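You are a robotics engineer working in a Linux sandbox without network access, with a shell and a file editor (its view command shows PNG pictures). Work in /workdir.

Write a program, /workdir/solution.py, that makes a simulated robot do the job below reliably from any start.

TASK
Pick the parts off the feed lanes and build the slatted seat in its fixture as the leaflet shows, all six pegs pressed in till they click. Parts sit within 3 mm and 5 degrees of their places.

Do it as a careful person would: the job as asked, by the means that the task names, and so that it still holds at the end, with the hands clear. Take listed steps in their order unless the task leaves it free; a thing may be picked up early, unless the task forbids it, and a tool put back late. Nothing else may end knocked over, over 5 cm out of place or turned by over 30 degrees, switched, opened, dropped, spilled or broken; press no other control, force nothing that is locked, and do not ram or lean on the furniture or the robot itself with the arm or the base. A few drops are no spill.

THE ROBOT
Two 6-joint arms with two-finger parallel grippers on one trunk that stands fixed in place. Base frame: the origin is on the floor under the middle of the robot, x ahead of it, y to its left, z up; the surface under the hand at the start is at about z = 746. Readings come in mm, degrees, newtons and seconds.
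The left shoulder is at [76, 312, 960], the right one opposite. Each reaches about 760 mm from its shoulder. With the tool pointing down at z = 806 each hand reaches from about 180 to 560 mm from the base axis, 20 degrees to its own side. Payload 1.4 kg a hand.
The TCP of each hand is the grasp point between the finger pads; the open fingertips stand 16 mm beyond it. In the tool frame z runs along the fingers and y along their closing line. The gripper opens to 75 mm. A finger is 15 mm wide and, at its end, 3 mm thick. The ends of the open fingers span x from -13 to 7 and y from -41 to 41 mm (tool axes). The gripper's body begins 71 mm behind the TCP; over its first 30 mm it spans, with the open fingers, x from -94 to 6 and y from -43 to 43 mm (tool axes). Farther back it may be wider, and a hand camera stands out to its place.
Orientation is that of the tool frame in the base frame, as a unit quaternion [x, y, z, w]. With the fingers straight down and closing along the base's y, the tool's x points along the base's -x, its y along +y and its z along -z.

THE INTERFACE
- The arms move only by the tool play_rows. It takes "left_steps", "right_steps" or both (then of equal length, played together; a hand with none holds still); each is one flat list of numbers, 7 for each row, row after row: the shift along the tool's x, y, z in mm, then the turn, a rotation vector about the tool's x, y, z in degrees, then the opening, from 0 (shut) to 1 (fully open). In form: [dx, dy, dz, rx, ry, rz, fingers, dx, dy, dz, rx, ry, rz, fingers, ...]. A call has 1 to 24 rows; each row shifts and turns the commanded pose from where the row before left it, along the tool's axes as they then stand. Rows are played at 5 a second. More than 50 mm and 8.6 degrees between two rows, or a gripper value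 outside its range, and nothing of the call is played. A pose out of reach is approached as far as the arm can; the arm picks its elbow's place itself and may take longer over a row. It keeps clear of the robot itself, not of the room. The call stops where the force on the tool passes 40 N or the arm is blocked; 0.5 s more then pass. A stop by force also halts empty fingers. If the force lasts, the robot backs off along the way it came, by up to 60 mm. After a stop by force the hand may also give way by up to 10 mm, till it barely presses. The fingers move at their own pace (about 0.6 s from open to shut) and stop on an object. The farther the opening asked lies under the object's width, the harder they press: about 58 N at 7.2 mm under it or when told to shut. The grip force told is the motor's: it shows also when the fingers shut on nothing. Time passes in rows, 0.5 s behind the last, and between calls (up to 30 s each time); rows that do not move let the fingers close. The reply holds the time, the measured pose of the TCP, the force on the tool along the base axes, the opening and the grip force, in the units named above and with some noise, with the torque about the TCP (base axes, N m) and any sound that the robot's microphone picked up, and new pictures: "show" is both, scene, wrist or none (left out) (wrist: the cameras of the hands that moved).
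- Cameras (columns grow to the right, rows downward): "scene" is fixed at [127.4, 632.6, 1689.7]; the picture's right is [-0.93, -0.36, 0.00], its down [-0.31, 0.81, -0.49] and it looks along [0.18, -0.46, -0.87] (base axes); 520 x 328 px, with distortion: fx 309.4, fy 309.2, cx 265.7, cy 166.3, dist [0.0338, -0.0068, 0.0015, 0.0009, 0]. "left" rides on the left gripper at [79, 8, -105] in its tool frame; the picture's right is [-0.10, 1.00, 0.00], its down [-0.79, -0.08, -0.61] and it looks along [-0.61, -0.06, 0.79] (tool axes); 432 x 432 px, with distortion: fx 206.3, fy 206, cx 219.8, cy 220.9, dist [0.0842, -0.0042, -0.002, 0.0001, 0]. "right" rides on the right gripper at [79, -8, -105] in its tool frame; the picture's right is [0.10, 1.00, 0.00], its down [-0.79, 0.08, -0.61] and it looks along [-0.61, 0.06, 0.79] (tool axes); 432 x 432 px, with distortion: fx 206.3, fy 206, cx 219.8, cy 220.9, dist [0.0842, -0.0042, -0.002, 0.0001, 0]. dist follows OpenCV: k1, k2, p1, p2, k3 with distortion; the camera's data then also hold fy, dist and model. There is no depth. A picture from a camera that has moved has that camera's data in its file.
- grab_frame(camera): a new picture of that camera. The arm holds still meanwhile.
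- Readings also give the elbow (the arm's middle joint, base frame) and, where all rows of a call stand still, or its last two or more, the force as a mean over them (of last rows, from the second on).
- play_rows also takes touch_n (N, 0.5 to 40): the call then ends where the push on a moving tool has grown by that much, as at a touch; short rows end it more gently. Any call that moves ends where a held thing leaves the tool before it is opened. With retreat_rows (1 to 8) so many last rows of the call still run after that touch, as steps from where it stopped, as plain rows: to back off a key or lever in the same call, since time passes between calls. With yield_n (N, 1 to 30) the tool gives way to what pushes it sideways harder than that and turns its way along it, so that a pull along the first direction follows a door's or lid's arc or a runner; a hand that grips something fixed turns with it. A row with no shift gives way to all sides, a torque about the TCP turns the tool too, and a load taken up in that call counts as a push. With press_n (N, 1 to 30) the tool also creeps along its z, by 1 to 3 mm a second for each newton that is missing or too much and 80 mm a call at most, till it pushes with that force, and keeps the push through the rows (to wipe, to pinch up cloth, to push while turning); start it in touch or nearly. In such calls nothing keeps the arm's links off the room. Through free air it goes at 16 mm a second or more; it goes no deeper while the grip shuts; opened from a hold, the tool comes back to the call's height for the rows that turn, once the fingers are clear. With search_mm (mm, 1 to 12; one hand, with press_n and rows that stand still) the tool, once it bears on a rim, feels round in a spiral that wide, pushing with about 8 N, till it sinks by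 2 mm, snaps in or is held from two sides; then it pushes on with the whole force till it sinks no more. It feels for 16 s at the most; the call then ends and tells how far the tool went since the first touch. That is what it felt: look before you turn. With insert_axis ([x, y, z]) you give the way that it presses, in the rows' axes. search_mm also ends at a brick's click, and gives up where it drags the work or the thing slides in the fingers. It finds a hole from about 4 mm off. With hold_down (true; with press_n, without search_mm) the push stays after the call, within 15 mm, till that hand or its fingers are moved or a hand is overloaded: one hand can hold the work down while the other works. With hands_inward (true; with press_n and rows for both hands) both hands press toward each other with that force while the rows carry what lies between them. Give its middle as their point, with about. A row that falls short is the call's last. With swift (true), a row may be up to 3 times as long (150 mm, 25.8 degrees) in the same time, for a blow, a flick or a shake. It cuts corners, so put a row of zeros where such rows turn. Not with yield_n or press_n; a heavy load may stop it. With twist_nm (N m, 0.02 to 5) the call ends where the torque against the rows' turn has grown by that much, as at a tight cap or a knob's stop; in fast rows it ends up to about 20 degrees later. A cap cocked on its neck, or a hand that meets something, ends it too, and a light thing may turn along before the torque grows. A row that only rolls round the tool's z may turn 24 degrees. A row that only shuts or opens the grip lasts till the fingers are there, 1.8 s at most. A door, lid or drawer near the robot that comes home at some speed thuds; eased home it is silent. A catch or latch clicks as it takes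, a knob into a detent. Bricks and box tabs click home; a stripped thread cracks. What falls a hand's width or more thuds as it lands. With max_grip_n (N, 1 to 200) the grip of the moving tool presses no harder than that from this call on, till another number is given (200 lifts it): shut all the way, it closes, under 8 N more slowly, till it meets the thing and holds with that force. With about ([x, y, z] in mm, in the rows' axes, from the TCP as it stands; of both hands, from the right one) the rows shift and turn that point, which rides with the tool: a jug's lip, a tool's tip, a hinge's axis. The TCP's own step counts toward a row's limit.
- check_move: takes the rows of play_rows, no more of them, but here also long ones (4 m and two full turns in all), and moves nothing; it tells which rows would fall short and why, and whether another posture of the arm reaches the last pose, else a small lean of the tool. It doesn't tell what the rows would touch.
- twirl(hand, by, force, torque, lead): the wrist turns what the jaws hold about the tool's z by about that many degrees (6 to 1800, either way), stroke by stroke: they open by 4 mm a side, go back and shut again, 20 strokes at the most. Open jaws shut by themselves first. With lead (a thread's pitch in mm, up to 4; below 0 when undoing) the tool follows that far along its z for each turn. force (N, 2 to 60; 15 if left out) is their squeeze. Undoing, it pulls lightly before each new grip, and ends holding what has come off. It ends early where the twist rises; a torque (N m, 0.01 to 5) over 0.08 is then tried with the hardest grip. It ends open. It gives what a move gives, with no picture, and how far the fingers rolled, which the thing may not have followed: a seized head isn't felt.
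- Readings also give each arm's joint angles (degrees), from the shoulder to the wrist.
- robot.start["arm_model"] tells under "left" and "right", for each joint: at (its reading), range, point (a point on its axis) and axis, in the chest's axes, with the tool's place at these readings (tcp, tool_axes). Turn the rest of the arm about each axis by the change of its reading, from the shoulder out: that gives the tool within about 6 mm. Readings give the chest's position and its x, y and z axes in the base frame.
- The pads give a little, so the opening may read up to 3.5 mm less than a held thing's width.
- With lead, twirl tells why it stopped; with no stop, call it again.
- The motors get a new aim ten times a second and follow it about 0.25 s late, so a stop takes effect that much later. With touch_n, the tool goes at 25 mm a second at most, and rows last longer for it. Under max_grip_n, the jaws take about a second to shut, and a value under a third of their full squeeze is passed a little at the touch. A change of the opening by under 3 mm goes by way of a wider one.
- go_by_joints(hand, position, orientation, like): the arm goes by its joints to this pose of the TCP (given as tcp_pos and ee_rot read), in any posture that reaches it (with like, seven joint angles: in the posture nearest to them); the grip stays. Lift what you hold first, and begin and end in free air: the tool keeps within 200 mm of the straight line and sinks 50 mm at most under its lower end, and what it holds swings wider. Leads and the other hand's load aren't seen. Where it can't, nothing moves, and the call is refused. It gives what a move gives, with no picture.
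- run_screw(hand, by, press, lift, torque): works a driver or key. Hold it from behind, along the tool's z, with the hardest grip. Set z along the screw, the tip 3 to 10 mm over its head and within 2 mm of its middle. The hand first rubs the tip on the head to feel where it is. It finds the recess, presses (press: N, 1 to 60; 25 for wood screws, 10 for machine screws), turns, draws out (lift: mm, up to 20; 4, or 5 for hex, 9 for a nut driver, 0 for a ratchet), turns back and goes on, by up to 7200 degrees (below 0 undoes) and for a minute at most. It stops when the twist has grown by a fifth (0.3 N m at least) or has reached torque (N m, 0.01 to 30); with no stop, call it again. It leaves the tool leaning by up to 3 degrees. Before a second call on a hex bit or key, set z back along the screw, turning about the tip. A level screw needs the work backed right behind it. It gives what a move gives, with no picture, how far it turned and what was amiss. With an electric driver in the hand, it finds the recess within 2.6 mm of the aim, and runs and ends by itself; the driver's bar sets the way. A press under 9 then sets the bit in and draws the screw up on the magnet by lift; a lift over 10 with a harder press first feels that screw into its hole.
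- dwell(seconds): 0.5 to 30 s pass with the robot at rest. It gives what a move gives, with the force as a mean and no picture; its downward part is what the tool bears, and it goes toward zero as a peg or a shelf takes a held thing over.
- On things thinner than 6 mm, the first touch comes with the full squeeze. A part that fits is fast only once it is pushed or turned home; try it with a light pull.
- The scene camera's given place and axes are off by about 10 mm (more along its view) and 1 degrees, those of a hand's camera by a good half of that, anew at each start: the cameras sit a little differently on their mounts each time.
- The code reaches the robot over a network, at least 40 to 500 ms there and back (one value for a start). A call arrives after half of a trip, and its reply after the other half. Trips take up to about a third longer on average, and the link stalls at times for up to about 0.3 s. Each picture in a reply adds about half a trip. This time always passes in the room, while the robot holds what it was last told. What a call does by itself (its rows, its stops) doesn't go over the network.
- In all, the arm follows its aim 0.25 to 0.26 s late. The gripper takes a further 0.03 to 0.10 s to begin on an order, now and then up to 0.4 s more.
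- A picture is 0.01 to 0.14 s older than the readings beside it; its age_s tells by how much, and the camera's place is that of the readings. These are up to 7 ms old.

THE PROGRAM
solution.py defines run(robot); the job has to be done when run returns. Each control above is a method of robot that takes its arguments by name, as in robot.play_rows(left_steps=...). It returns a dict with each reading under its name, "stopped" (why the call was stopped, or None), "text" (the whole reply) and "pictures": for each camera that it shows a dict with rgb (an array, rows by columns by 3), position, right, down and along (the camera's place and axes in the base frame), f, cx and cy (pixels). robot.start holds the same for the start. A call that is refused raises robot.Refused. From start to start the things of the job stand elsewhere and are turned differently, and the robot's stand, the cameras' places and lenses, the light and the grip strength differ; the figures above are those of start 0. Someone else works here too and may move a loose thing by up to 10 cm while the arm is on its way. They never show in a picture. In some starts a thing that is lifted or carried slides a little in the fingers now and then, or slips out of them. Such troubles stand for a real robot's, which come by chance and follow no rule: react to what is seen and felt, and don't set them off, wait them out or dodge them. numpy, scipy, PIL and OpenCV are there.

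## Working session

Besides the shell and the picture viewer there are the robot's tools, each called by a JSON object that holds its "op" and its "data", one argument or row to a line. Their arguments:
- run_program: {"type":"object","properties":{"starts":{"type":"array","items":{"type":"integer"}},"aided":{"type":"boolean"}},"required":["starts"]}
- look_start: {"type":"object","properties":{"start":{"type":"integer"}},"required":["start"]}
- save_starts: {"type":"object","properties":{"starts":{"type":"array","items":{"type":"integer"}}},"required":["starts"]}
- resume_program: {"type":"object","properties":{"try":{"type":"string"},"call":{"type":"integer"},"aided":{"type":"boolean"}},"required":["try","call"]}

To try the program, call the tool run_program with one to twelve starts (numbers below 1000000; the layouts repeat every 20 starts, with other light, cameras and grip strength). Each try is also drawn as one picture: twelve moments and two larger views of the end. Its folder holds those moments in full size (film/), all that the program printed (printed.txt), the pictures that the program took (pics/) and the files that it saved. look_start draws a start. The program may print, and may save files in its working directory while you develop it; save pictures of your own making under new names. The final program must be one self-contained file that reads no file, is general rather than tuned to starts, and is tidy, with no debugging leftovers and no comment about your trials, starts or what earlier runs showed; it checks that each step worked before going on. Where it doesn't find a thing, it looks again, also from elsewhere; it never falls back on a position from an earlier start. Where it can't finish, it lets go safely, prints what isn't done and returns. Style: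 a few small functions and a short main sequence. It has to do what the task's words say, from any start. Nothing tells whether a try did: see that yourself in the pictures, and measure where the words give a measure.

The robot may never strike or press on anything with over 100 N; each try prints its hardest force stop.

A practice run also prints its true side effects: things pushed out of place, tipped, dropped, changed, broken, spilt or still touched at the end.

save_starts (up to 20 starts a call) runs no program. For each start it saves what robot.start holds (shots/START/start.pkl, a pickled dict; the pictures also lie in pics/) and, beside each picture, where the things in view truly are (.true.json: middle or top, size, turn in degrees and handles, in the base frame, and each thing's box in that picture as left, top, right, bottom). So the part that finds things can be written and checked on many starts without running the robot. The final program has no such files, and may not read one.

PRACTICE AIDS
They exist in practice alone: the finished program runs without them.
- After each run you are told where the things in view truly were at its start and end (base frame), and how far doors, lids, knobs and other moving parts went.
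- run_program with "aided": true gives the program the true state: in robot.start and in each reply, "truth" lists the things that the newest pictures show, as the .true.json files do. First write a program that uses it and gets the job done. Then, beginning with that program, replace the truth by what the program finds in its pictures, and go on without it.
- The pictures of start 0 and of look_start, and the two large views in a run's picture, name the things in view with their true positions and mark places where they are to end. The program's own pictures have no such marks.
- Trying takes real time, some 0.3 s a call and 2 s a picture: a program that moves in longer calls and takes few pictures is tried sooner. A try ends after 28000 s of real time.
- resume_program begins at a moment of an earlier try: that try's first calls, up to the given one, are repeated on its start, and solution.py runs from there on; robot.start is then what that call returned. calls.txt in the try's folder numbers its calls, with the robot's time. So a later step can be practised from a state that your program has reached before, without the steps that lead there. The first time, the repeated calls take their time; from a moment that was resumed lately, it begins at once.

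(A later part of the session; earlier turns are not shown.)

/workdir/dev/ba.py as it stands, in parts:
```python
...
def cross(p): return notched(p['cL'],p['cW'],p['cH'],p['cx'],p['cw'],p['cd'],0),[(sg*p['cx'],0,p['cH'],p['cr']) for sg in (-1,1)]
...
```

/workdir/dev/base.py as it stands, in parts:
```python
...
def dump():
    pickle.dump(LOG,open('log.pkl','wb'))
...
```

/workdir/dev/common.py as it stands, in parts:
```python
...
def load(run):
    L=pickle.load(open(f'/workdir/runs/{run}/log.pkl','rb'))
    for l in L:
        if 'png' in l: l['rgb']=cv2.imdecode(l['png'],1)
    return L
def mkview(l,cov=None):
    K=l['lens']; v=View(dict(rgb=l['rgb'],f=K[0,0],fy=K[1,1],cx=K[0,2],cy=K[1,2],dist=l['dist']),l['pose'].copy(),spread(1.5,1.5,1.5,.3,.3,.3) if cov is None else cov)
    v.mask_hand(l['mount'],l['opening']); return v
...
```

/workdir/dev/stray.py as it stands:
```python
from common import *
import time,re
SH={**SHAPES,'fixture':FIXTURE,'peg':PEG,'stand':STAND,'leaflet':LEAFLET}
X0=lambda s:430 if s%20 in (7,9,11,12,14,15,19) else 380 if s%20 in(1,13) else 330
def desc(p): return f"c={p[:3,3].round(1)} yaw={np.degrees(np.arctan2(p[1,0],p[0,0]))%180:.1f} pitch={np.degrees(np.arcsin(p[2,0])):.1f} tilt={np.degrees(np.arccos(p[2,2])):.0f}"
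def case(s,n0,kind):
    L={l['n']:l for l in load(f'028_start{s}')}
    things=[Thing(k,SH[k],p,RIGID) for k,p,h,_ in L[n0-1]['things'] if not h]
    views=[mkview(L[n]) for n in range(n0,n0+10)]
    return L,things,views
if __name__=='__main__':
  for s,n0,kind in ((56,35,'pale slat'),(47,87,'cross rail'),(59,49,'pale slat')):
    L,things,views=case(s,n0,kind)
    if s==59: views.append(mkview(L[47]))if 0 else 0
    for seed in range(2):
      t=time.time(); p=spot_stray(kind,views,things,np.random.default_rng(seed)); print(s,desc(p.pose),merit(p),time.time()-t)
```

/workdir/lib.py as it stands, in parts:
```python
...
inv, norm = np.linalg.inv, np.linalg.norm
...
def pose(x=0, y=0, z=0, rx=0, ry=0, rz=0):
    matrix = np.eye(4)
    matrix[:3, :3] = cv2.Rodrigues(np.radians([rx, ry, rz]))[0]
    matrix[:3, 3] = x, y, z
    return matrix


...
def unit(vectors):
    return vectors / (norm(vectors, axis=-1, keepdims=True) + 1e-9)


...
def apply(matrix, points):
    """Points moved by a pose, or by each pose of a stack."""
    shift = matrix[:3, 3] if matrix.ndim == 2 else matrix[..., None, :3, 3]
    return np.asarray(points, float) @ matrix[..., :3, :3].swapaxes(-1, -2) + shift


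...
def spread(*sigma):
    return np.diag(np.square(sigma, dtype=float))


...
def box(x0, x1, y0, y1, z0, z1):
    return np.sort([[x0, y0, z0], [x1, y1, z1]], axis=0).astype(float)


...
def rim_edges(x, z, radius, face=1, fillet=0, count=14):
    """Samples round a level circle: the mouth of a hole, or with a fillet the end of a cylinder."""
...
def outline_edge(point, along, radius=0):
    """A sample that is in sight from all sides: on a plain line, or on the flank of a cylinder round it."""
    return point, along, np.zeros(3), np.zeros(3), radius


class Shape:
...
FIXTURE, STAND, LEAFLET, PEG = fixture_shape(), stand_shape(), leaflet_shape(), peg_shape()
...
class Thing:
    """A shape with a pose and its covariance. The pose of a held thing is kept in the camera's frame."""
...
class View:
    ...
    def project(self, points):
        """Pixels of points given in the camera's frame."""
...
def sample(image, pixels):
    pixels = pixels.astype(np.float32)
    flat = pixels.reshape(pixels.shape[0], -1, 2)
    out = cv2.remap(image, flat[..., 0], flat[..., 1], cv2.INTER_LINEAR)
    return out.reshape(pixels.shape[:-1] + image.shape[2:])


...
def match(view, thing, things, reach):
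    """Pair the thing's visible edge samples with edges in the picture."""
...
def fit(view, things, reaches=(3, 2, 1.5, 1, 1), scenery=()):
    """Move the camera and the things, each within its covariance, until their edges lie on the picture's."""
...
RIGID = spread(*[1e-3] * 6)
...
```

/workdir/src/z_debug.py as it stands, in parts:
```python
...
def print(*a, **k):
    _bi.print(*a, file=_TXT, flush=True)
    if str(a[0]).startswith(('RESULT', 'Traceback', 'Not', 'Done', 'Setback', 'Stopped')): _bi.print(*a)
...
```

```bash
cd /workdir/dev; cat > pg4.py <<'E'
from stray import *
tiles=[]
for s,ns in ((204,(94,95,96,98)),(209,(118,119,121,147)),(212,(107,108,134,137))):
    L={l['n']:l for l in load(f'031_start{s}')}; row=[]
    for n in ns:
        l=L[n]; v=mkview(l)
        pegs=[(p if h else inv(l['pose'])@p) for k,p,h,_ in l['things'] if k=='peg']
        p=min(pegs,key=lambda p:norm(p[:3,3]))
        c=v.project(apply(p,[0,0,-17])).astype(int); sc=5; R=42
        im=cv2.resize(l['rgb'][c[1]-R:c[1]+R,c[0]-R:c[0]+R,::-1],None,fx=sc,fy=sc,interpolation=cv2.INTER_CUBIC)
        th=Thing('peg',PEG,p,RIGID,True); m=match(v,th,[th],1)
        for q in v.project(apply(p,m[0])):
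            cv2.circle(im,tuple((((q-c+R+.5)*sc-.5)*16).astype(int)),16,(0,255,0),-1,cv2.LINE_AA,4)
        row.append(im)
    tiles.append(np.hstack(row))
cv2.imwrite('/tmp/pg4.png',np.vstack(tiles))
E
python3 pg4.py
```

```text
Traceback (most recent call last):
  File "/workdir/dev/pg4.py", line 10, in <module>
    im=cv2.resize(l['rgb'][c[1]-R:c[1]+R,c[0]-R:c[0]+R,::-1],None,fx=sc,fy=sc,interpolation=cv2.INTER_CUBIC)
cv2.error: OpenCV(4.12.0) /io/opencv/modules/imgproc/src/resize.cpp:4208: error: (-215:Assertion failed) !ssize.empty() in function 'resize'
```

View /tmp/pg4.png

```text
The path /tmp/pg4.png does not exist. Please provide a valid path.
```

```bash
cd /workdir/dev; sed -i 's/p=min(pegs,key=lambda p:norm(p\[:3,3\]))/p=min(pegs,key=lambda p:norm(apply(l["mount"],p[:3,3])))/' pg4.py; python3 pg4.py
```

```text
(no output)
```

View /tmp/pg4.png

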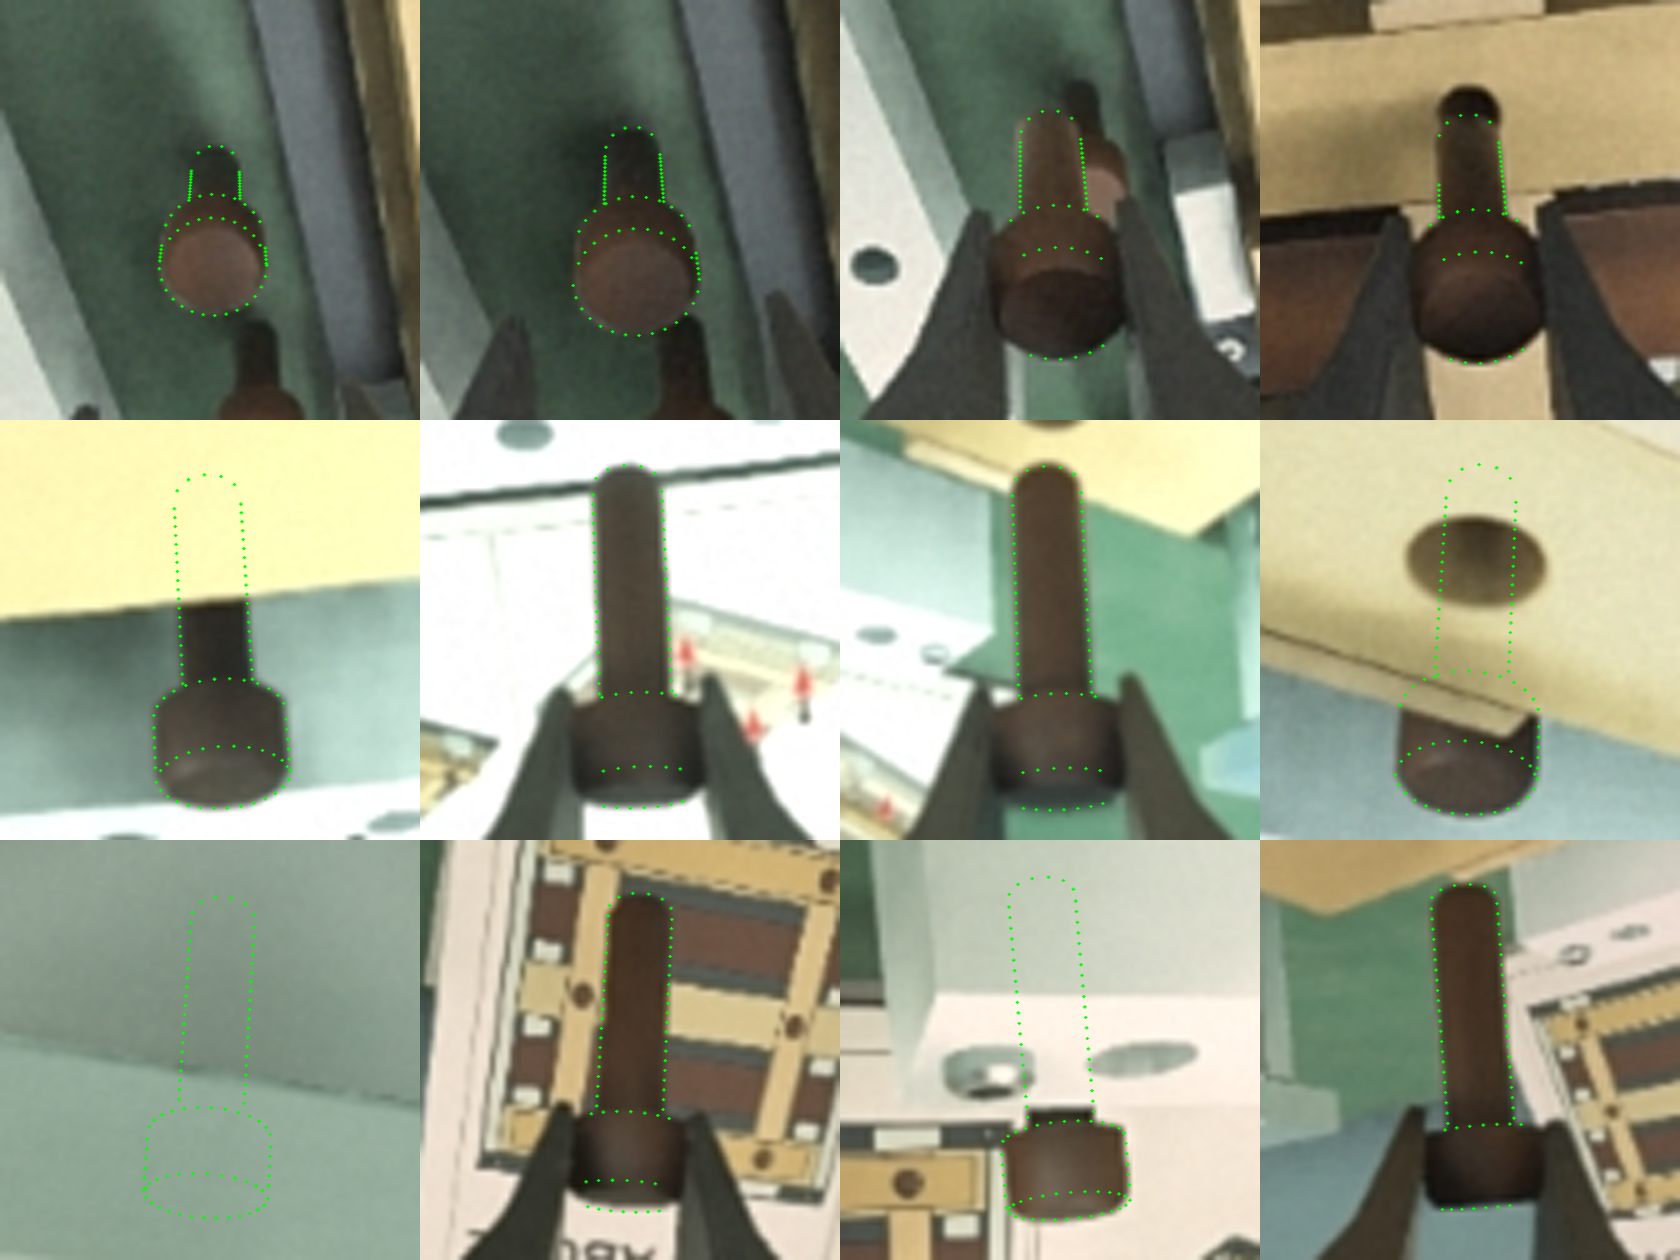

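```bash
cd /workdir/dev; cat > pg5.py <<'E'
# collect samples of near pegs (standing / held) with truth
from stray import *
import glob
S=[]
for d in sorted(glob.glob('/workdir/runs/031_start*')):
    s=int(d.split('start')[1]); o=np.array([X0(s),50,750])
    for l in pickle.load(open(d+'/log.pkl','rb')):
        if not l['truth']: continue
        T=[t for t in l['truth'] if t['name']=='brown peg']
        for i,(k,p,h,sup) in enumerate(l['things']):
            if k!='peg' or not T: continue
            w=l['pose']@p if h else p; c=apply(w,[0,0,-17.5])
            t=min(T,key=lambda t:norm(t['centre']-o-c))
            if norm(t['centre']-o-c)>6 or norm(c-l['pose'][:3,3])>200: continue
            if h and c[2]>60 and t['tilt']<10 or not h and t['tilt']==0 and t['foot_top_z'][0]<742:
                S.append(dict(s=s,n=l['n'],held=h,pose=w,true=t['centre']-o,tilt=t['tilt'],l={k:l[k] for k in('png','lens','dist','pose','mount','opening')},others=[(a,b) for j,(a,b,hh,_) in enumerate(l['things']) if j!=i and not hh]))
pickle.dump(S,open('/tmp/pegS.pkl','wb')); print(len(S),sum(x['held'] for x in S))
E
python3 pg5.py
cat > pg6.py <<'E'
from stray import *
S=pickle.load(open('/tmp/pegS.pkl','rb'))
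def shape(ft=.7,fb=.7,fh=.7,rs=4.8,rh=9):
    boxes, edges = [], rim_edges(0, -40, rs, -1, ft, 12) + rim_edges(0, -5, rh, -1, fb, 28) + rim_edges(0, 5, rh, 1, fh, 28)
    for low, high, r in ((-40, -5, rs), (-5, 5, rh)):
        boxes += [box(-r * np.cos(a), r * np.cos(a), -r * np.sin(a), r * np.sin(a), low, high) for a in (0.3, 0.79, 1.27)]
        edges += [outline_edge([0, 0, z], [0, 0, way], r) for z in np.arange(low + 1.5, high - 1, 1.5) for way in (-1, 1)]
    return Shape(boxes, edges)
def prep(x):
    l=dict(x['l']); l['rgb']=cv2.imdecode(l['png'],1); v=mkview(l,RIGID)
    return v,[Thing(k,SH[k],p,RIGID) for k,p in x['others'] if norm((p-x['pose'])[:3,3])<260 and k!='leaflet']
if __name__=='__main__':
  R={}
  sh=shape()
  for x in [x for x in S if not x['held']][::2]:
    v,others=prep(x)
    th=Thing('peg',sh,inv(v.pose)@pose(*x['true'][:2],30),spread(2,2,.01,.01,.01,.01),True)
    fit(v,[th],(2,1.5,1),others)
    if th.samples<40: continue
    m=match(v,th,[th,*others],1.5)
    P=apply(th.pose,m[0]); px=v.project(P); axis=v.project(apply(th.pose,m[0]*[0,0,1]*0+[0,0,1]*np.clip(m[0][:,2:],-36,0)))
    for p,q,a,f,w,z in zip(m[0],px,axis,m[1],m[3],P[:,2]):
        if w<.3: continue
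        near=(apply(th.pose,p*[1,1,0])-th.pose[:3,3])@unit(th.pose[:3,3])<0
        g='tip' if p[2]<-39 else 'shaft' if p[2]<-5.5 else 'under' if p[2]<-4.2 else 'flank' if p[2]<4.2 else 'crease' if near else 'top'
        out=unit(q-a) if g!='crease' else unit(q-v.project(apply(th.pose,[0,0,9.])))
        if g in('shaft','flank'): out=unit(q-v.project(apply(th.pose,p*[0,0,1])))
        R.setdefault(g,[]).append(np.sign((f-q)@out)*norm(f-q)*z/206)
  for g,r in R.items(): print(g,len(r),np.percentile(r,[25,50,75]))
E
python3 pg6.py
```

```text
487 197
tip 177 [-1.75 -1.09 -0.46]
under 637 [-0.17 -0.    0.26]
top 1147 [-0.62 -0.29 -0.04]
crease 385 [-0.93  0.13  0.99]
shaft 1467 [-0.2  -0.05  0.07]
flank 654 [-0.31 -0.19 -0.07]
```

```bash
cd /workdir/dev; cat > pg7.py <<'E'
from pg6 import *
import lib
D=[(x,*prep(x)) for x in S[::3]]
def ev(sh):
    A=[];B=[]
    for x,v,others in D:
        ray=unit(x['true']-v.pose[:3,3]); side=unit(np.cross([0,0,1],ray))
        p0=x['pose'] if x['held'] else pose(*x['true'][:2],30)
        th=Thing('peg',sh,inv(v.pose)@p0,spread(3,3,3,6,6,.01),True)
        fit(v,[th],(3,2,1.5,1,1),others)
        if th.samples<40: continue
        w=v.pose@th.pose; c=apply(w,[0,0,-17.5]); e=c-x['true']
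        fw=np.degrees(w[:3,2]@np.cross(side,[0,0,1]))
        if x['held']: B.append([e@ray,e[2],np.degrees(np.arccos(w[2,2]))-x['tilt'],fw,th.support])
        else: A.append([e@ray,e[2],fw,np.degrees(w[:3,2]@side),th.support])
    A,B=np.array(A),np.array(B)
    return f"stand ray,z,fw,side,sup {np.median(A,0)} sd {A.std(0)[:4]} | held ray,z,dtilt,fw,sup {np.median(B,0)} sd {B.std(0)[:3]}"
if __name__=='__main__':
  for kw in (dict(),dict(ft=2),dict(ft=3),dict(ft=3,fh=1.5),dict(ft=3,fh=1.5,rh=8.85),dict(ft=3,fh=1.2,rh=8.85,rs=4.75),dict(ft=2.5,fh=1.2,rh=8.8,rs=4.7,fb=.3)):
    print(kw,'\n  ',ev(shape(**kw)))
E
time python3 pg7.py
```

```text
{} 
   stand ray,z,fw,side,sup [ 1.03 -0.94 -2.27 -0.04  0.86] sd [1.34 0.89 2.8  1.21] | held ray,z,dtilt,fw,sup [ 0.96 -0.92 -1.66 -1.01  0.91] sd [1.08 0.69 2.92]
{'ft': 2} 
   stand ray,z,fw,side,sup [ 0.89 -0.88 -1.77 -0.02  0.86] sd [1.19 0.87 2.4  1.19] | held ray,z,dtilt,fw,sup [ 0.41 -0.82 -1.77  0.07  0.91] sd [1.08 0.71 2.3 ]
{'ft': 3} 
   stand ray,z,fw,side,sup [ 0.78 -0.9  -1.21 -0.02  0.86] sd [1.18 0.87 2.65 1.18] | held ray,z,dtilt,fw,sup [-0.09 -0.7  -1.19  0.93  0.91] sd [1.05 0.67 1.77]
{'ft': 3, 'fh': 1.5} 
   stand ray,z,fw,side,sup [ 0.49 -0.54 -1.06 -0.02  0.84] sd [1.12 0.73 3.17 1.21] | held ray,z,dtilt,fw,sup [-0.46 -0.35 -1.1   0.95  0.91] sd [1.06 0.7  1.88]
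{'ft': 3, 'fh': 1.5, 'rh': 8.85} 
   stand ray,z,fw,side,sup [-0.37  0.04 -1.35 -0.04  0.85] sd [0.97 0.68 2.9  1.16] | held ray,z,dtilt,fw,sup [-0.6  -0.17 -1.21  0.73  0.9 ] sd [1.05 0.71 2.01]
{'ft': 3, 'fh': 1.2, 'rh': 8.85, 'rs': 4.75} 
   stand ray,z,fw,side,sup [-0.2  -0.12 -1.35 -0.13  0.86] sd [1.12 0.69 3.13 1.22] | held ray,z,dtilt,fw,sup [-0.79 -0.21 -1.16  0.75  0.91] sd [1.06 0.72 1.98]
{'ft': 2.5, 'fh': 1.2, 'rh': 8.8, 'rs': 4.7, 'fb': 0.3} 
   stand ray,z,fw,side,sup [-0.41  0.04 -1.42 -0.09  0.86] sd [1.05 0.69 2.88 1.2 ] | held ray,z,dtilt,fw,sup [-0.78 -0.17 -1.35  0.64  0.91] sd [1.02 0.7  2.12]
real	0m34.560s
user	0m31.218s
sys	0m2.042s
```

```bash
cd /workdir/dev; cat > pg8.py <<'E'
from pg6 import *
sh=shape(3,.7,1.3,4.75,8.85); acc=[]; tiles=[]
for lo,hi in ((72,100),(55,65),(35,50)):
  acc=[]
  for x in S:
    if not x['held']: continue
    ray=unit(x['true']-x['l']['pose'][:3,3]); th_=np.degrees(np.arccos(-ray@x['pose'][:3,2]))
    if not lo<th_<hi: continue
    v,others=prep(x)
    th=Thing('peg',sh,inv(v.pose)@x['pose'],spread(3,3,3,3,3,.01),True); fit(v,[th],(3,2,1.5,1,1),others)
    p=th.pose; r=unit(p[:3,3]); side=unit(np.cross(p[:3,2],r))
    a,z=np.meshgrid(np.arange(-13,13,.06),np.arange(14,-50,-.06))
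    P=p[:3,3]+a[...,None]*side+z[...,None]*p[:3,2]
    im=sample(v.rgb,v.project(P)); acc.append(im)
  im=np.mean(acc,0)[...,::-1]; im=np.clip((im/im.max())**.7*255,0,255).astype('u1').copy(); print(len(acc))
  for zz in (5,-5,-40): cv2.line(im,(0,int((14-zz)/.06)),(999,int((14-zz)/.06)),(0,255,0))
  for aa in (-9,-4.8,4.8,9): cv2.line(im,(int((13+aa)/.06),0),(int((13+aa)/.06),2000),(0,255,0))
  tiles.append(im)
cv2.imwrite('/tmp/pg8.png',np.hstack(tiles))
E
python3 pg8.py
```

```text
12
96
39
```

View /tmp/pg8.png

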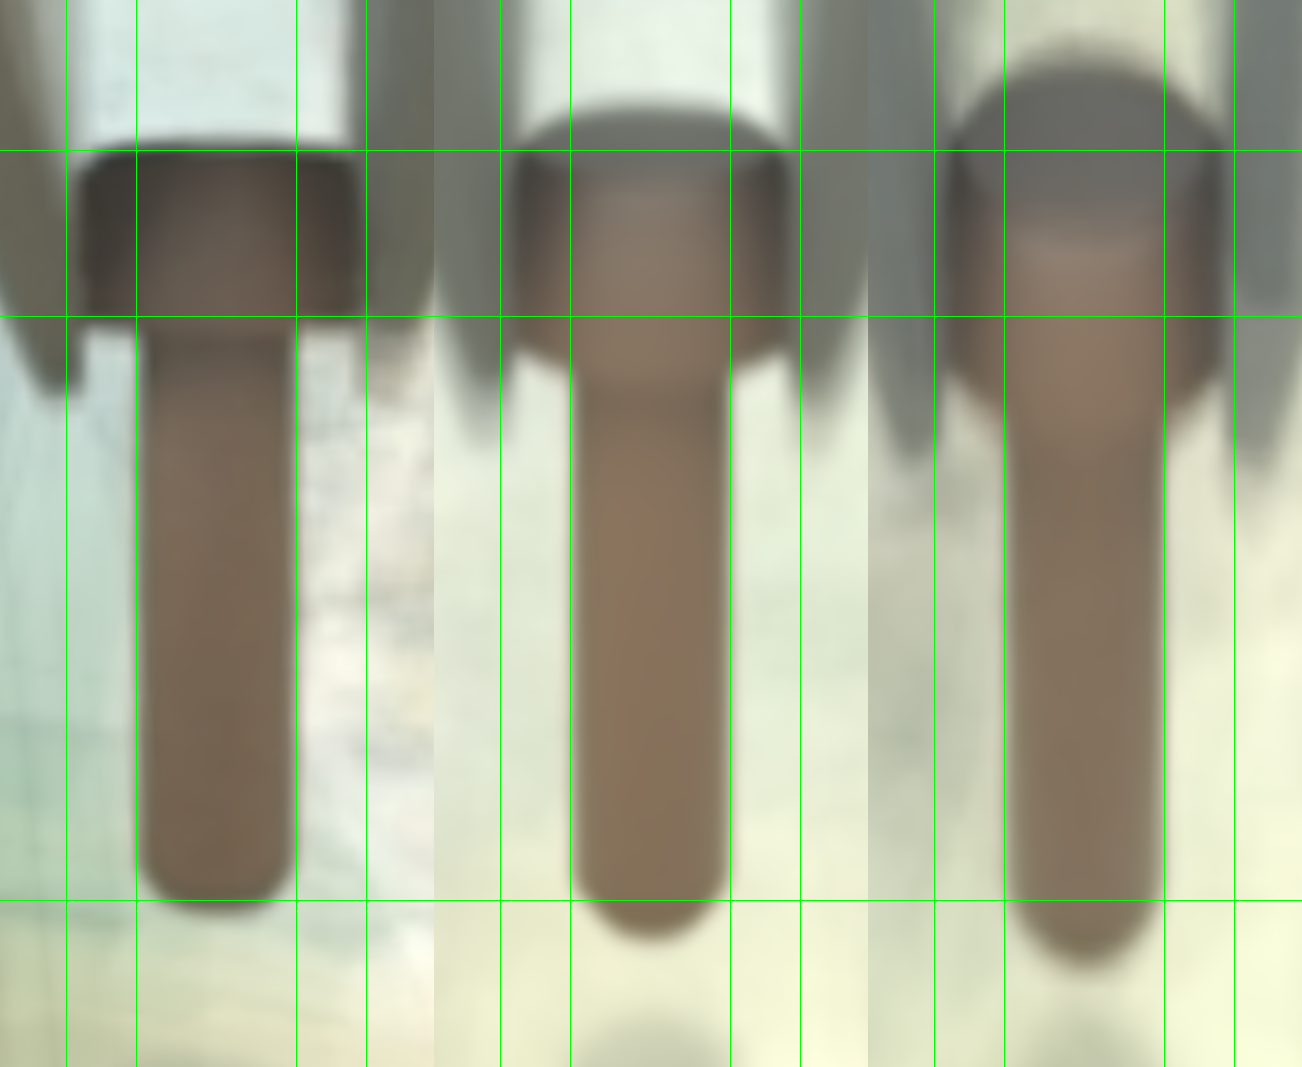

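```bash
cd /workdir/dev; cat > pg9.py <<'E'
from pg7 import *
def lathe(ct=1.7,cz=1.7,ch=1.5,rs=4.75,rh=8.85,crease=True):
    profile=np.array([(0,-40),(rs-ct,-40),(rs,-40+cz),(rs,-5),(rh,-5),(rh,5-ch),(rh-ch,5),(0,5)],float)
    normals=unit(np.diff(profile,axis=0))[:,::-1]*[1,-1]
    edges=[];boxes=[]
    for k in (1,2,4,5,6):
        r,z=profile[k]
        for a in np.arange(0,360,360/(12 if k<3 else 28)):
            R=pose(rz=a)[:3,:3]; f=lambda n:R@[n[0],0,n[1]]
            edges.append((f(profile[k]),R[:,1],f(normals[k-1]),f(normals[k]),0))
    for low, high, r in ((-40+cz, -5, rs), (-5, 5-ch, rh)):
        boxes += [box(-r * np.cos(a), r * np.cos(a), -r * np.sin(a), r * np.sin(a), low, high) for a in (0.3, 0.79, 1.27)]
        edges += [outline_edge([0, 0, z], [0, 0, way], r) for z in np.arange(low + 1.2, high - .8, 1.5) for way in (-1, 1)]
    sh=Shape(boxes,edges); return sh
if __name__=='__main__':
  for kw in (dict(),dict(ct=1.2,cz=1.2),dict(ct=1.5,cz=2.5),dict(ch=2),dict(ch=1),dict(rs=4.8,rh=8.95)):
    print(kw,'\n  ',ev(lathe(**kw)))
  for kw in (dict(ft=3,fh=2,fb=.01,rh=8.9,rs=4.8),dict(ft=2.5,fh=1.5,fb=.01,rh=8.9,rs=4.8)):
    print(kw,'\n  ',ev(shape(**kw)))
E
time python3 pg9.py
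```

```text
{} 
   stand ray,z,fw,side,sup [-0.75  0.66 -0.98  0.    0.83] sd [0.92 0.63 2.23 1.24] | held ray,z,dtilt,fw,sup [-0.73 -0.01 -0.49  1.21  0.87] sd [1.03 0.73 1.54]
{'ct': 1.2, 'cz': 1.2} 
   stand ray,z,fw,side,sup [-0.74  0.61 -1.24 -0.02  0.83] sd [0.92 0.63 2.13 1.29] | held ray,z,dtilt,fw,sup [-0.4  -0.08 -1.12  0.62  0.86] sd [1.08 0.77 1.95]
{'ct': 1.5, 'cz': 2.5} 
   stand ray,z,fw,side,sup [-0.83  0.64 -0.67 -0.08  0.83] sd [1.03 0.64 2.38 1.22] | held ray,z,dtilt,fw,sup [-0.79  0.03 -0.37  1.33  0.87] sd [1.07 0.75 1.51]
{'ch': 2} 
   stand ray,z,fw,side,sup [-0.93  0.72 -1.58 -0.06  0.79] sd [1.07 0.81 2.29 1.21] | held ray,z,dtilt,fw,sup [-1.31  0.33 -1.05  1.02  0.87] sd [1.12 0.88 1.56]
{'ch': 1} 
   stand ray,z,fw,side,sup [-0.18 -0.03 -1.   -0.03  0.83] sd [1.05 0.77 2.61 1.49] | held ray,z,dtilt,fw,sup [-0.38 -0.32 -0.52  1.09  0.88] sd [1.11 0.72 1.62]
{'rs': 4.8, 'rh': 8.95} 
   stand ray,z,fw,side,sup [-0.2   0.12 -0.81  0.01  0.84] sd [0.88 0.62 2.36 1.19] | held ray,z,dtilt,fw,sup [-0.38 -0.18 -0.49  1.22  0.88] sd [1.05 0.73 1.49]
{'ft': 3, 'fh': 2, 'fb': 0.01, 'rh': 8.9, 'rs': 4.8} 
   stand ray,z,fw,side,sup [-0.09  0.04 -0.89 -0.07  0.85] sd [0.99 0.68 2.86 1.17] | held ray,z,dtilt,fw,sup [-0.77 -0.09 -0.78  1.33  0.91] sd [1.05 0.72 1.62]
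{'ft': 2.5, 'fh': 1.5, 'fb': 0.01, 'rh': 8.9, 'rs': 4.8} 
   stand ray,z,fw,side,sup [ 0.24 -0.35 -1.21 -0.04  0.84] sd [1.14 0.74 3.04 1.19] | held ray,z,dtilt,fw,sup [-0.26 -0.44 -1.18  0.9   0.91] sd [1.01 0.68 1.8 ]
real	0m33.145s
user	0m30.424s
sys	0m1.742s
```

```bash
cd /workdir/runs; for p in "219 115" "214 85" "209 121" "212 137" "215 115"; do set -- $p; grep -A7 "look$2 " 031_start$1/trace.txt | grep -v refind | cut -c1-230 | cut -d' ' -f1-40; echo; done; for s in 207 216 217; do echo "=== $s"; grep -B3 -A12 "^Stopped" 031_start$s/trace.txt | cut -c1-200; tail -3 031_start$s/printed.txt | cut -c1-300; done
```

```text
  look115 left t=832.4 rt=1869 cpu=100 c=598 innov [ 0.5  0.4 -0.5 -0.2  0.1  0.1] fi0.99/55 st0.94/107 pa0.84/51 pa0.77/85 br0.25/17 br0.84/79 si0.79/61 si0.94/84 cr0.88/110 le0.97/100 pe0.45/22 pe0.89/62 pe0.84/65 pe1.00/30 pe*0
    settled 3 [ 0.48 -1.17 -0.6   0.04  0.09  0.1 ]
hover 3.6493206899664483 [ 0.7   1.19 39.72 -0.01 -0.09  0.1 ] [  -1.13   -0.22    6.7     0.45 -152.48   -2.13]
== checkpoint 601 over hole rt=1910
  [call 602 t=853.9] the left tool went since the first touch: [-1.2, 0.2, -0.5]
felt [-2.77  3.12 30.82  3.23 -5.45 -0.87] [-1.8 -0.5  7.8] False
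  look116 left t=853.9 rt=2280 cpu=101 c=603 innov [-0.3  2.   0.7 -0.7 -0.1  0.3] fi0.62/51 st0.89/97 pa0.74/55 pa0.72/68 br0.97/81 si0.74/56 si0.94/81 cr0.86/105 le0.97/100 pe0.45/22 pe0.87/58 pe0.84/65 pe1.00/30 pe*0.96/59

  look85 left t=740.8 rt=1902 cpu=79 c=472 innov [ 0.1 -0.2 -0.6 -0.  -0.1  0. ] fi0.94/107 st0.97/66 pa0.75/51 pa0.95/32 pa0.59/30 br0.45/33 br0.97/58 si0.87/143 cr0.94/94 cr0.97/93 le0.97/101 pe0.96/83 pe0.92/39 pe0.90/67 pe*0.9
    settled 5 [-1.14  0.52 -0.28 -0.03 -0.35 -0.09]
hover 1.362038543279422 [-1.04 -0.16 39.18  0.14  0.33 -0.09] [   1.21   -0.05    8.61  -26.29 -149.23    5.16]
== checkpoint 477 over hole rt=2015
  [call 478 t=765.0] the left tool went since the first touch: [-1.9, 1.2, -0.3]
felt [-0.77  0.28 32.33 -4.21 -0.29 -0.02] [-0.6 -1.5 11.1] False
  look86 left t=765.0 rt=2399 cpu=80 c=479 innov [-0.1  0.6 -0.2 -0.2 -0.2 -0.1] fi0.90/99 st0.95/56 pa1.00/49 pa0.71/34 pa0.63/29 br0.69/29 br0.97/57 si0.88/141 cr0.94/89 cr0.96/93 le0.97/101 pe0.96/83 pe0.92/39 pe0.90/67 pe*0.92

  look121 left t=1013.2 rt=3048 cpu=129 c=667 innov [-0.6 -0.3 -0.1 -0.  -0.1 -0. ] fi0.59/42 st0.80/155 pa0.86/34 br0.74/27 si0.97/48 cr0.80/99 le1.00/100 pe0.88/45 pe*0.96/66
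    settled 2 [ 0.38  0.31  0.05 -0.08  0.09  0.04]
hover 1.2886855655726435 [ 0.29 -0.32 40.27 -0.09 -0.09 -0.01] [   0.53   -0.19    8.13   -0.19 -145.41    1.47]
== checkpoint 669 over hole rt=3072
  [call 670 t=1033.9] the left tool went since the first touch: [-1.4, 0.9, -0.5]
felt [-0.94  1.53 31.84 -4.86 -5.33  0.72] [ 1.  -0.6  9.3] False
  look122 left t=1033.9 rt=3557 cpu=130 c=671 innov [-0.8  0.9  0.2 -0.3 -0.1 -0.2] fi0.29/21 st0.65/96 pa0.65/32 br0.84/27 si0.81/47 cr0.80/91 le1.00/100 pe0.88/45 pe*0.96/61

  look137 right t=1140.6 rt=3848 cpu=143 c=753 innov [-0.1  0.2 -0.2  0.1  0.   0.1] fi0.50/24 st0.98/96 pa0.86/19 br0.99/25 si0.86/54 cr0.86/99 le0.95/101 pe*0.89/57
    settled 7 [ 1.32 -0.19  1.06 -0.14 -0.05 -0.07]
hover 2.119006350669897 [ 0.1  -0.08 41.69 -0.05  0.06 -0.14] [   0.31    0.35   10.82    7.57 -131.9   -15.54]
== checkpoint 760 over hole rt=3970
  [call 761 t=1167.0] the right tool went since the first touch: [1.5, 2.2, -1.2]
felt [-1.4   5.8  31.31  1.28 -7.53 -1.98] [-4.3 -2.5 10.2] False
  look138 right t=1167.0 rt=4444 cpu=144 c=762 innov [-0.4  1.4  0.3 -0.5 -0.  -0. ] st0.89/44 pa0.42/18 br0.79/24 si0.84/50 cr0.66/95 le0.95/101 pe*0.96/54

  look115 right t=789.3 rt=1900 cpu=114 c=570 innov [-1.2 -0.6  0.   0.1 -0.  -0.2] fi0.57/70 st0.99/48 pa1.00/34 pa0.81/6 pa0.67/9 br0.87/18 br0.99/41 si0.82/102 cr0.86/62 cr1.00/14 le0.98/82 pe0.88/34 pe0.73/71 pe0.81/49 pe*0.98
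    settled 7 [-0.78 -0.16 -0.96 -0.1  -0.05 -0.27]
hover 3.311010341806925 [-0.16  0.1  38.76  0.05  0.08 -0.28] [  -0.89    0.11    7.45   25.47 -143.95   -8.56]
== checkpoint 577 over hole rt=2086
  [call 578 t=802.0] the right tool went since the first touch: [0.6, 0.3, -10.8] | stopped in row 2 (right hand): it sank and bears again, or is held from two sides; the commanded pose is now the
felt [ 5.17  2.11 21.92  0.25 -1.95 -0.45] [0.2 1.3 0. ] False
  look116 right t=802.0 rt=2243 cpu=115 c=579 innov [-0.9 -1.2 -0.2  0.1 -0.1 -0.3] fi0.51/19 st1.00/18 pa0.92/18 pa0.86/16 br0.95/29 si1.00/96 cr0.87/68 cr0.97/10 le0.98/82 pe0.88/34 pe0.73/71 pe0.81/49 pe*0.87/44

=== 207
    settled 5 [-0.82 -0.14 -1.03  0.14  0.09 -0.05]
hover 2.1279399170362883 [-0.13  0.12 38.69  0.16 -0.04  0.04] [  -0.23   -0.02    8.03   25.55 -143.54   -7.84]
== checkpoint 613 over hole rt=2524
Stopped: the controller broke the call off; the robot may have moved.
put down 0.17435622776581527 [178. -90.  30.   0.   0.   0.]
    settled 5 [-0.75 -1.75 -1.92 -0.27  0.02 -0.02]
  refind peg [-0.08 -0.05  0.08  0.33  0.07  0.16] 0.68 0.7 
  look100 right t=942.0 rt=3050 cpu=99 c=621 innov [ 0.5 -0.  -0.2 -0.2  0.2 -0.1] fi0.30/18 st0.56/109 pa0.69/15 si0.20/27 cr0.07/79 le0.96/96 pe1.00/9 pe*0.87/70
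    settled 3 [ 1.26 -0.27 -0.31  0.2   0.29  0.05]
Not done: place a peg, place a peg, place a peg, place a peg, place a peg, click a peg home, click a peg home, click a peg home, click a peg home, click a peg home.
Stopped: the controller broke the call off; the robot may have moved.
Not done: place a peg, place a peg, place a peg, place a peg, place a peg, click a peg home, click a peg home, click a peg home, click a peg home, click a peg home.
=== 216
    settled 6 [ 0.36 -0.13 -0.84 -0.03  0.09 -0.11]
hover 0.8946276543840588 [ 0.46  0.19 39.22  0.01 -0.1  -0.11] [  -0.7    -0.11    8.57   15.18 -171.23    0.44]
== checkpoint 533 over hole rt=2883
Stopped: the controller broke the call off; the robot may have moved.
put down 0.13063939815280468 [178. 120.  30.   0.   0.   0.]
    settled 4 [ 0.68  0.51 -2.35  0.28  0.   -0.06]
  refind peg [ 0.12  0.01 -0.03 -0.5  -1.52 -0.06] 0.67 0.72 
  look101 left t=805.7 rt=3447 cpu=143 c=541 innov [ 1.2 -0.4  0.4 -0.1  0.  -0.1] fi0.97/34 st1.00/80 pa1.00/9 si0.87/20 cr0.92/59 le0.96/104 pe0.92/72 pe*0.88/62
    settled 2 [ 0.7   0.67 -0.63  0.   -0.11  0.02]
Not done: place a peg, place a peg, place a peg, place a peg, click a peg home, click a peg home, click a peg home, click a peg home.
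Stopped: the controller broke the call off; the robot may have moved.
Not done: place a peg, place a peg, place a peg, place a peg, click a peg home, click a peg home, click a peg home, click a peg home.
=== 217
    settled 4 [-0.21 -0.19 -1.42  0.01 -0.09 -0.05]
hover 2.073810121915864 [-0.05  0.32 38.58 -0.07  0.07 -0.05] [  -1.93    0.1     7.7    81.52 -141.35  -14.05]
== checkpoint 798 over hole rt=4113
Stopped: the controller broke the call off; the robot may have moved.
put down 0.12711189571012463 [178. -90.  30.   0.   0. -40.]
    settled 3 [-0.46  0.15 -0.88 -0.09 -0.17 -0.03]
  refind peg [-0.03 -0.03  0.22  0.22  0.51  0.15] 0.69 0.69 
  look128 right t=1106.8 rt=4647 cpu=158 c=805 innov [-1.1  0.3  0.  -0.3  0.1 -0.1] fi0.86/39 st0.94/102 pa0.95/21 si0.93/30 cr0.92/88 pe0.92/37 pe0.93/41 pe0.95/48 le1.00/84 pe*0.91/63
    settled 2 [ 1.41  0.89  0.53  0.3   0.1  -0.23]
Not done: place a peg, place a peg, click a peg home, click a peg home.
Stopped: the controller broke the call off; the robot may have moved.
Not done: place a peg, place a peg, click a peg home, click a peg home.
```

```bash
cd /workdir/runs; grep -v "^  look\|refind\|settled\|^  bear\|^hover\|^down\|^relaxed\|^seen\|^at grasp\|^opening\|^peg seen\|^pressed" 031_start208/trace.txt | cut -c1-210 | awk 'NR<=75' ; echo ...; grep -n "Setback" 031_start208/trace.txt
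```

```text
mount [ 78.19  -6.22 -94.45 -30.66 -28.15  80.93] 1.0
mount [  81.93    9.27 -103.21  -28.65  -31.26   91.83] 0.975
part cross rail 0.89 0.9 [  -0.4  -330.17   37.49   45.45   -0.14   -0.1 ] -334.62099552104763
part pale slat 0.85 0.88 [  -0.52 -259.09   40.79   45.42   -0.22   -0.04] -267.42298229551716
part side rail 0.84 0.87 [  -0.36 -201.03   40.72   46.2     0.26   -0.1 ] -200.27172640443843
part brown slat 0.76 0.83 [  -0.6  -393.82   40.37   45.85   -0.2    -0.06] -401.9903192226781
part side rail 0.87 0.88 [ -0.55 267.15  40.64  45.71   0.34  -0.  ] 267.74381711864044
part cross rail 0.86 0.89 [ -0.1  407.1   37.33  45.63  -0.02  -0.02] 402.7015690163166
part pale slat 0.83 0.88 [ -0.53 208.86  41.03  45.44   0.02   0.07] 200.5385801662263
part brown slat 0.77 0.8 [  0.08 343.36  40.22  46.02  -0.09   0.04] 335.25820598107236
part pale slat 0.76 0.86 [ -0.18 478.8   40.72  45.15  -0.1   -0.05] 470.3666463808081
leaflet [297.36  -9.86  -7.72  -1.06   2.53  -0.67] 0.8264462809917356
peg 0.79 [ 250.17 -183.93   29.78    0.73   -1.75   -0.  ]
peg 0.66 [ 205.74 -169.59   29.27   -0.78   -1.34    0.  ]
peg 0.65 [ 136.19   50.94    8.61   97.12   -1.43 -149.5 ]
peg 0.64 [ 213.34 -239.77   30.08    0.19   -0.18    0.  ]
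peg 0.62 [248.18 -79.42  29.65  -0.11  -0.33   0.  ]
peg 0.53 [194.77 248.78  29.72   0.34   0.31  -0.  ]
stock [0, 0, 0, 0, 0]
== checkpoint 52 pale slat rt=179
move peg 13.779522474950511 1 200 [-10. -30.   3.  12.   0.]
peg at [ 136.94   52.1    10.61   99.52    0.03 -147.19] 0.3828736601228472
peg at [ 137.4    51.53   10.07  104.23    1.21 -143.33] 0.5205990877707148
in hand [-2.48 -0.07 -2.09 -0.59  0.52 -0.11] 0.4370756824977769
put down 0.11961617407042596 [178.  50.  30.   0.   0.  40.]
peg 0.67 [182.81  80.11  -0.43 -60.75  64.13  83.97]
stock [0, 0, 0, 0, 0]
== checkpoint 113 pale slat rt=331
plan [14.92  4.12 17.89] left [ -0.16 208.48  40.99  45.58   0.07  -0.  ] [116.   0. -90.] [ 0.  0. 38.  0.  0.] 0.6
in hand [-0.12  0.33  0.12  0.05  0.11  0.42]
retry pale slat [116.   0.]
placed pale slat [0. 0. 0. 0. 0. 0.] 0.8613770822174774 true [116.   0.   9.] yaw -90.0 tilt 0
== checkpoint 200 pale slat rt=490
plan [13.94 15.21] right [   0.05 -259.09   40.75   45.65    0.08   -0.04] [ 0.  0. 90.] [ 0.  0. 38.  0. 10.] 6.0
in hand [ 0.24  0.19  1.98  3.18  0.74 -0.19]
  moved [ 1.81 -0.83  0.13 -0.03  0.06  0.03]
placed pale slat [0. 0. 0. 0. 0. 0.] 0.8574715023147789 true [0. 0. 9.] yaw 90.0 tilt 0
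== checkpoint 238 pale slat rt=546
plan [15.21] left [ -0.32 479.01  41.06  45.12   0.04  -0.06] [-116.    0.  -90.] [ 0.  0. 38.  0. 10.] 3.7
in hand [ 0.12  0.01  0.73  2.49 -0.4   0.35]
placed pale slat [0. 0. 0. 0. 0. 0.] 0.8405803307470219 true [-116.    0.    9.] yaw -90.0 tilt 0
== checkpoint 276 brown slat rt=609
plan [ 4.05 11.64] right [   0.16 -394.09   40.41   45.66   -0.01   -0.04] [-58.   0.  90.] [ 0.  0. 38.  0.  0.] 0.7
in hand [-0.42 -0.03 -1.21  0.68  0.15 -0.09]
  moved [ 1.71 -1.8   0.54 -0.    0.02  0.09]
  moved [ 1.49 -1.33  0.35  0.09  0.09  0.18]
placed brown slat [0. 0. 0. 0. 0. 0.] 0.7062872877466727 true [-58.   0.   9.] yaw 90.0 tilt 0
== checkpoint 314 brown slat rt=687
plan [11.64] left [  0.01 343.74  40.52  45.31   0.12  -0.  ] [ 58.   0. -90.] [ 0.  0. 38.  0. 10.] 3.7
in hand [-0.02  0.03  1.53  1.44 -0.25  0.11]
placed brown slat [0. 0. 0. 0. 0. 0.] 0.7633382011718765 true [58.  0.  9.] yaw -90.0 tilt 0
== checkpoint 349 side rail rt=758
plan [0.94 0.95] right [   0.29 -200.4    39.3    45.04    0.05   -0.01] [  0. -90.   0.] [ 0.  0. 38.  0.  0.] 0.6
in hand [-0.87 -0.04 -0.78  0.1  -0.14 -0.25]
placed side rail [0. 0. 0. 0. 0. 0.] 0.8869096892213673 true [  0. -90.  27.] yaw 0.0 tilt 0
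== checkpoint 382 side rail rt=842
plan [0.94] left [  0.09 267.03  39.29  45.7    0.03  -0.03] [ 0. 90.  0.] [ 0.  0. 38.  0.  0.] 0.6
in hand [-0.27  0.3   0.69  0.68 -0.08  0.34]
placed side rail [0. 0. 0. 0. 0. 0.] 0.8885518469556346 true [ 0. 90. 27.] yaw 0.0 tilt 0
== checkpoint 414 cross rail rt=939
plan [1.85 0.93] left [ -0.15 407.47  37.66  45.53   0.1    0.01] [116.   0. -90.] [ 0.  0. 38.  0.  0.] 0.6
in hand [-1.6   0.66 -0.98  0.19  0.94  0.05]
placed cross rail [0. 0. 0. 0. 0. 0.] 0.6077982871429333 true [116.   0.  31.] yaw -90.0 tilt 0
== checkpoint 468 cross rail rt=1480
plan [1.85] right [   0.09 -330.48   37.78   45.41    0.1    -0.05] [-116.    0.   90.] [ 0.  0. 38.  0. -5.] 0.9
in hand [ 0.85 -0.22 -0.91 -0.1   0.26 -0.06]
placed cross rail [0. 0. 0. 0. 0. 0.] 0.7382215837944658 true [-116.    0.   31.] yaw 90.0 tilt 0
== checkpoint 518 peg rt=2386
plan [ 1.07  0.53  0.24  2.98  0.43 39.78] right [ 215.1  -241.28   28.3     0.12   -0.29   -0.  ] [-116.  -90.] 270 [0. 0. 0. 9. 0.]
peg at [ 216.09 -240.27   27.96   -0.99    0.04   -0.  ] 0.6798048806246988
peg at [ 216.23 -240.22   27.76   -1.64    0.32   -0.  ] 0.7370674902959221
in hand [ 0.25  0.02 -0.6   0.76 -0.38  0.12] 0.7115557813546405
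== checkpoint 546 over hole rt=2476
  [call 547 t=825.6] the right tool went since the first touch: [0.0, -0.3, -7.7] | stopped in row 2 (right hand): it sank and bears again, or is held from two sides; the commanded pose is now the measured one
felt [-0.01 -0.17 11.71 -0.04 -0.63  0.11] [ 0.2  0.1 -0.2] False
...
644:Setback: the left hand did not get to its place.
656:Setback: a peg is no longer where it was seen.
687:Setback: the left hand did not get to its place.
766:Setback: the fingers missed a peg.
814:Setback: no peg was found.
862:Setback: no peg was found.
900:Setback: a peg is no longer where it was seen.
938:Setback: a peg is no longer where it was seen.
```

```bash
cd /workdir/runs; grep -n "^peg \|move peg\|Setback\|put down\|^stock" 031_start213/trace.txt | grep -v "peg at\|peg seen" | cut -c1-200; grep -n "placed cross\|doubt\|^seen" 031_start207/trace.txt | tail -8| cut -c1-250
```

```text
35:peg 0.81 [276.13 311.24  28.98   1.39  -1.33   0.  ]
36:peg 0.8 [ 232.8  -228.08   30.01    0.07    0.2    -0.  ]
37:peg 0.8 [ 267.6  -145.28   29.39    0.63   -1.35   -0.  ]
38:peg 0.76 [173.16 -47.05  29.03  -2.14  -1.2   -0.  ]
39:peg 0.74 [228.8  233.7   29.88   0.36  -0.06  -0.  ]
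40:peg 0.59 [ 145.   -121.18   11.91  -77.58   22.09  135.45]
41:stock [0, 0, 0, 0, 0]
43:move peg 13.475203901532439 0 300 [ 40. -30.  -3.  12.   0.]
56:put down 0.12340091774999531 [ 178. -125.   30.    0.    0.    0.]
76:peg 0.61 [ 193.74 -134.85   -1.7    52.5    72.35  -56.48]
77:stock [0, 0, 0, 0, 0]
191:Setback: a pale slat does not lie in its place.
622:move peg 62.46950394045139 0 10 [90.  0.  0. 13. 28.]
623:Setback: a peg lies where the hands cannot take it.
639:stock [0, 0, 0, 0, -1]
654:peg 0.61 [ 193.63 -134.52   -1.3    49.32   68.53  -58.73]
655:stock [0, 0, 0, 0, 0]
658:move peg 101.6347813835885 0 0 [ 90. -15.   0.  13.  18.]
659:Setback: a peg lies where the hands cannot take it.
675:peg 0.55 [ 193.71 -134.82   -1.02   49.5    74.65  -58.7 ]
676:stock [0, 0, 0, 0, 0]
679:move peg 44.76751681448684 0 30 [90. 15.  0. 13. 28.]
690:Setback: the right hand did not get to its place.
694:move peg 73.90193140105116 0 0 [ 90. -15.   0.  13.  28.]
695:Setback: a peg lies where the hands cannot take it.
711:peg 0.56 [ 193.76 -135.05   -1.79   51.72   71.58  -57.24]
712:stock [0, 0, 0, 0, 0]
715:move peg 58.80236222825011 0 10 [90.  0.  0. 13. 28.]
716:Setback: a peg lies where the hands cannot take it.
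732:stock [0, 0, 0, 0, -1]
747:peg 0.57 [ 193.46 -134.24   -0.55   51.23   69.41  -57.89]
748:stock [0, 0, 0, 0, 0]
751:move peg 64.08614116481922 0 10 [90.  0.  0. 13. 28.]
752:Setback: a peg lies where the hands cannot take it.
768:peg 0.57 [ 193.97 -135.3    -2.2    50.83   72.17  -58.28]
769:stock [0, 0, 0, 0, 0]
772:move peg 71.7409896905981 0 10 [90.  0.  0. 13. 28.]
773:Setback: a peg lies where the hands cannot take it.
789:stock [0, 0, 0, 0, -1]
804:peg 0.58 [ 193.42 -134.29    0.04   49.63   67.93  -58.59]
805:stock [0, 0, 0, 0, 0]
808:move peg 79.09992503636492 0 30 [90. 15.  0. 13. 18.]
809:Setback: a peg lies where the hands cannot take it.
825:peg 0.52 [ 193.92 -134.67   -1.39   50.84   71.38  -57.81]
826:stock [0, 0, 0, 0, 0]
829:move peg 67.17873410443359 0 10 [90.  0.  0. 13. 28.]
830:Setback: a peg lies where the hands cannot take it.
276:seen [-0.09  0.31 -0.19  1.38  0.08  0.12] 0.731634950958942
317:seen [-0.49  1.03  1.31  0.18  0.92 -0.31] 0.6389523981584735
345:seen [-0.33 -0.63  1.68 -0.15  0.61  0.01] 0.8374811816145276
375:seen [ 0.33 -0.07  0.85  0.26  0.43  0.  ] 0.8703920626105459
405:seen [-0.17 -0.18 -0.44  1.19 -0.3   0.11] 0.6626799560897542
407:placed cross rail [0. 0. 0. 0. 0. 0.] 0.6626799560897542 true [-116.   -1.   31.] yaw 90.0 tilt 0
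447:seen [ 2.57 13.41 11.52  0.85 -1.03 -0.25] 0.20813567362428845
449:placed cross rail [0. 0. 0. 0. 0. 0.] 0.20813567362428845 true [118.   0.  36.] yaw -90.0 tilt 18
```

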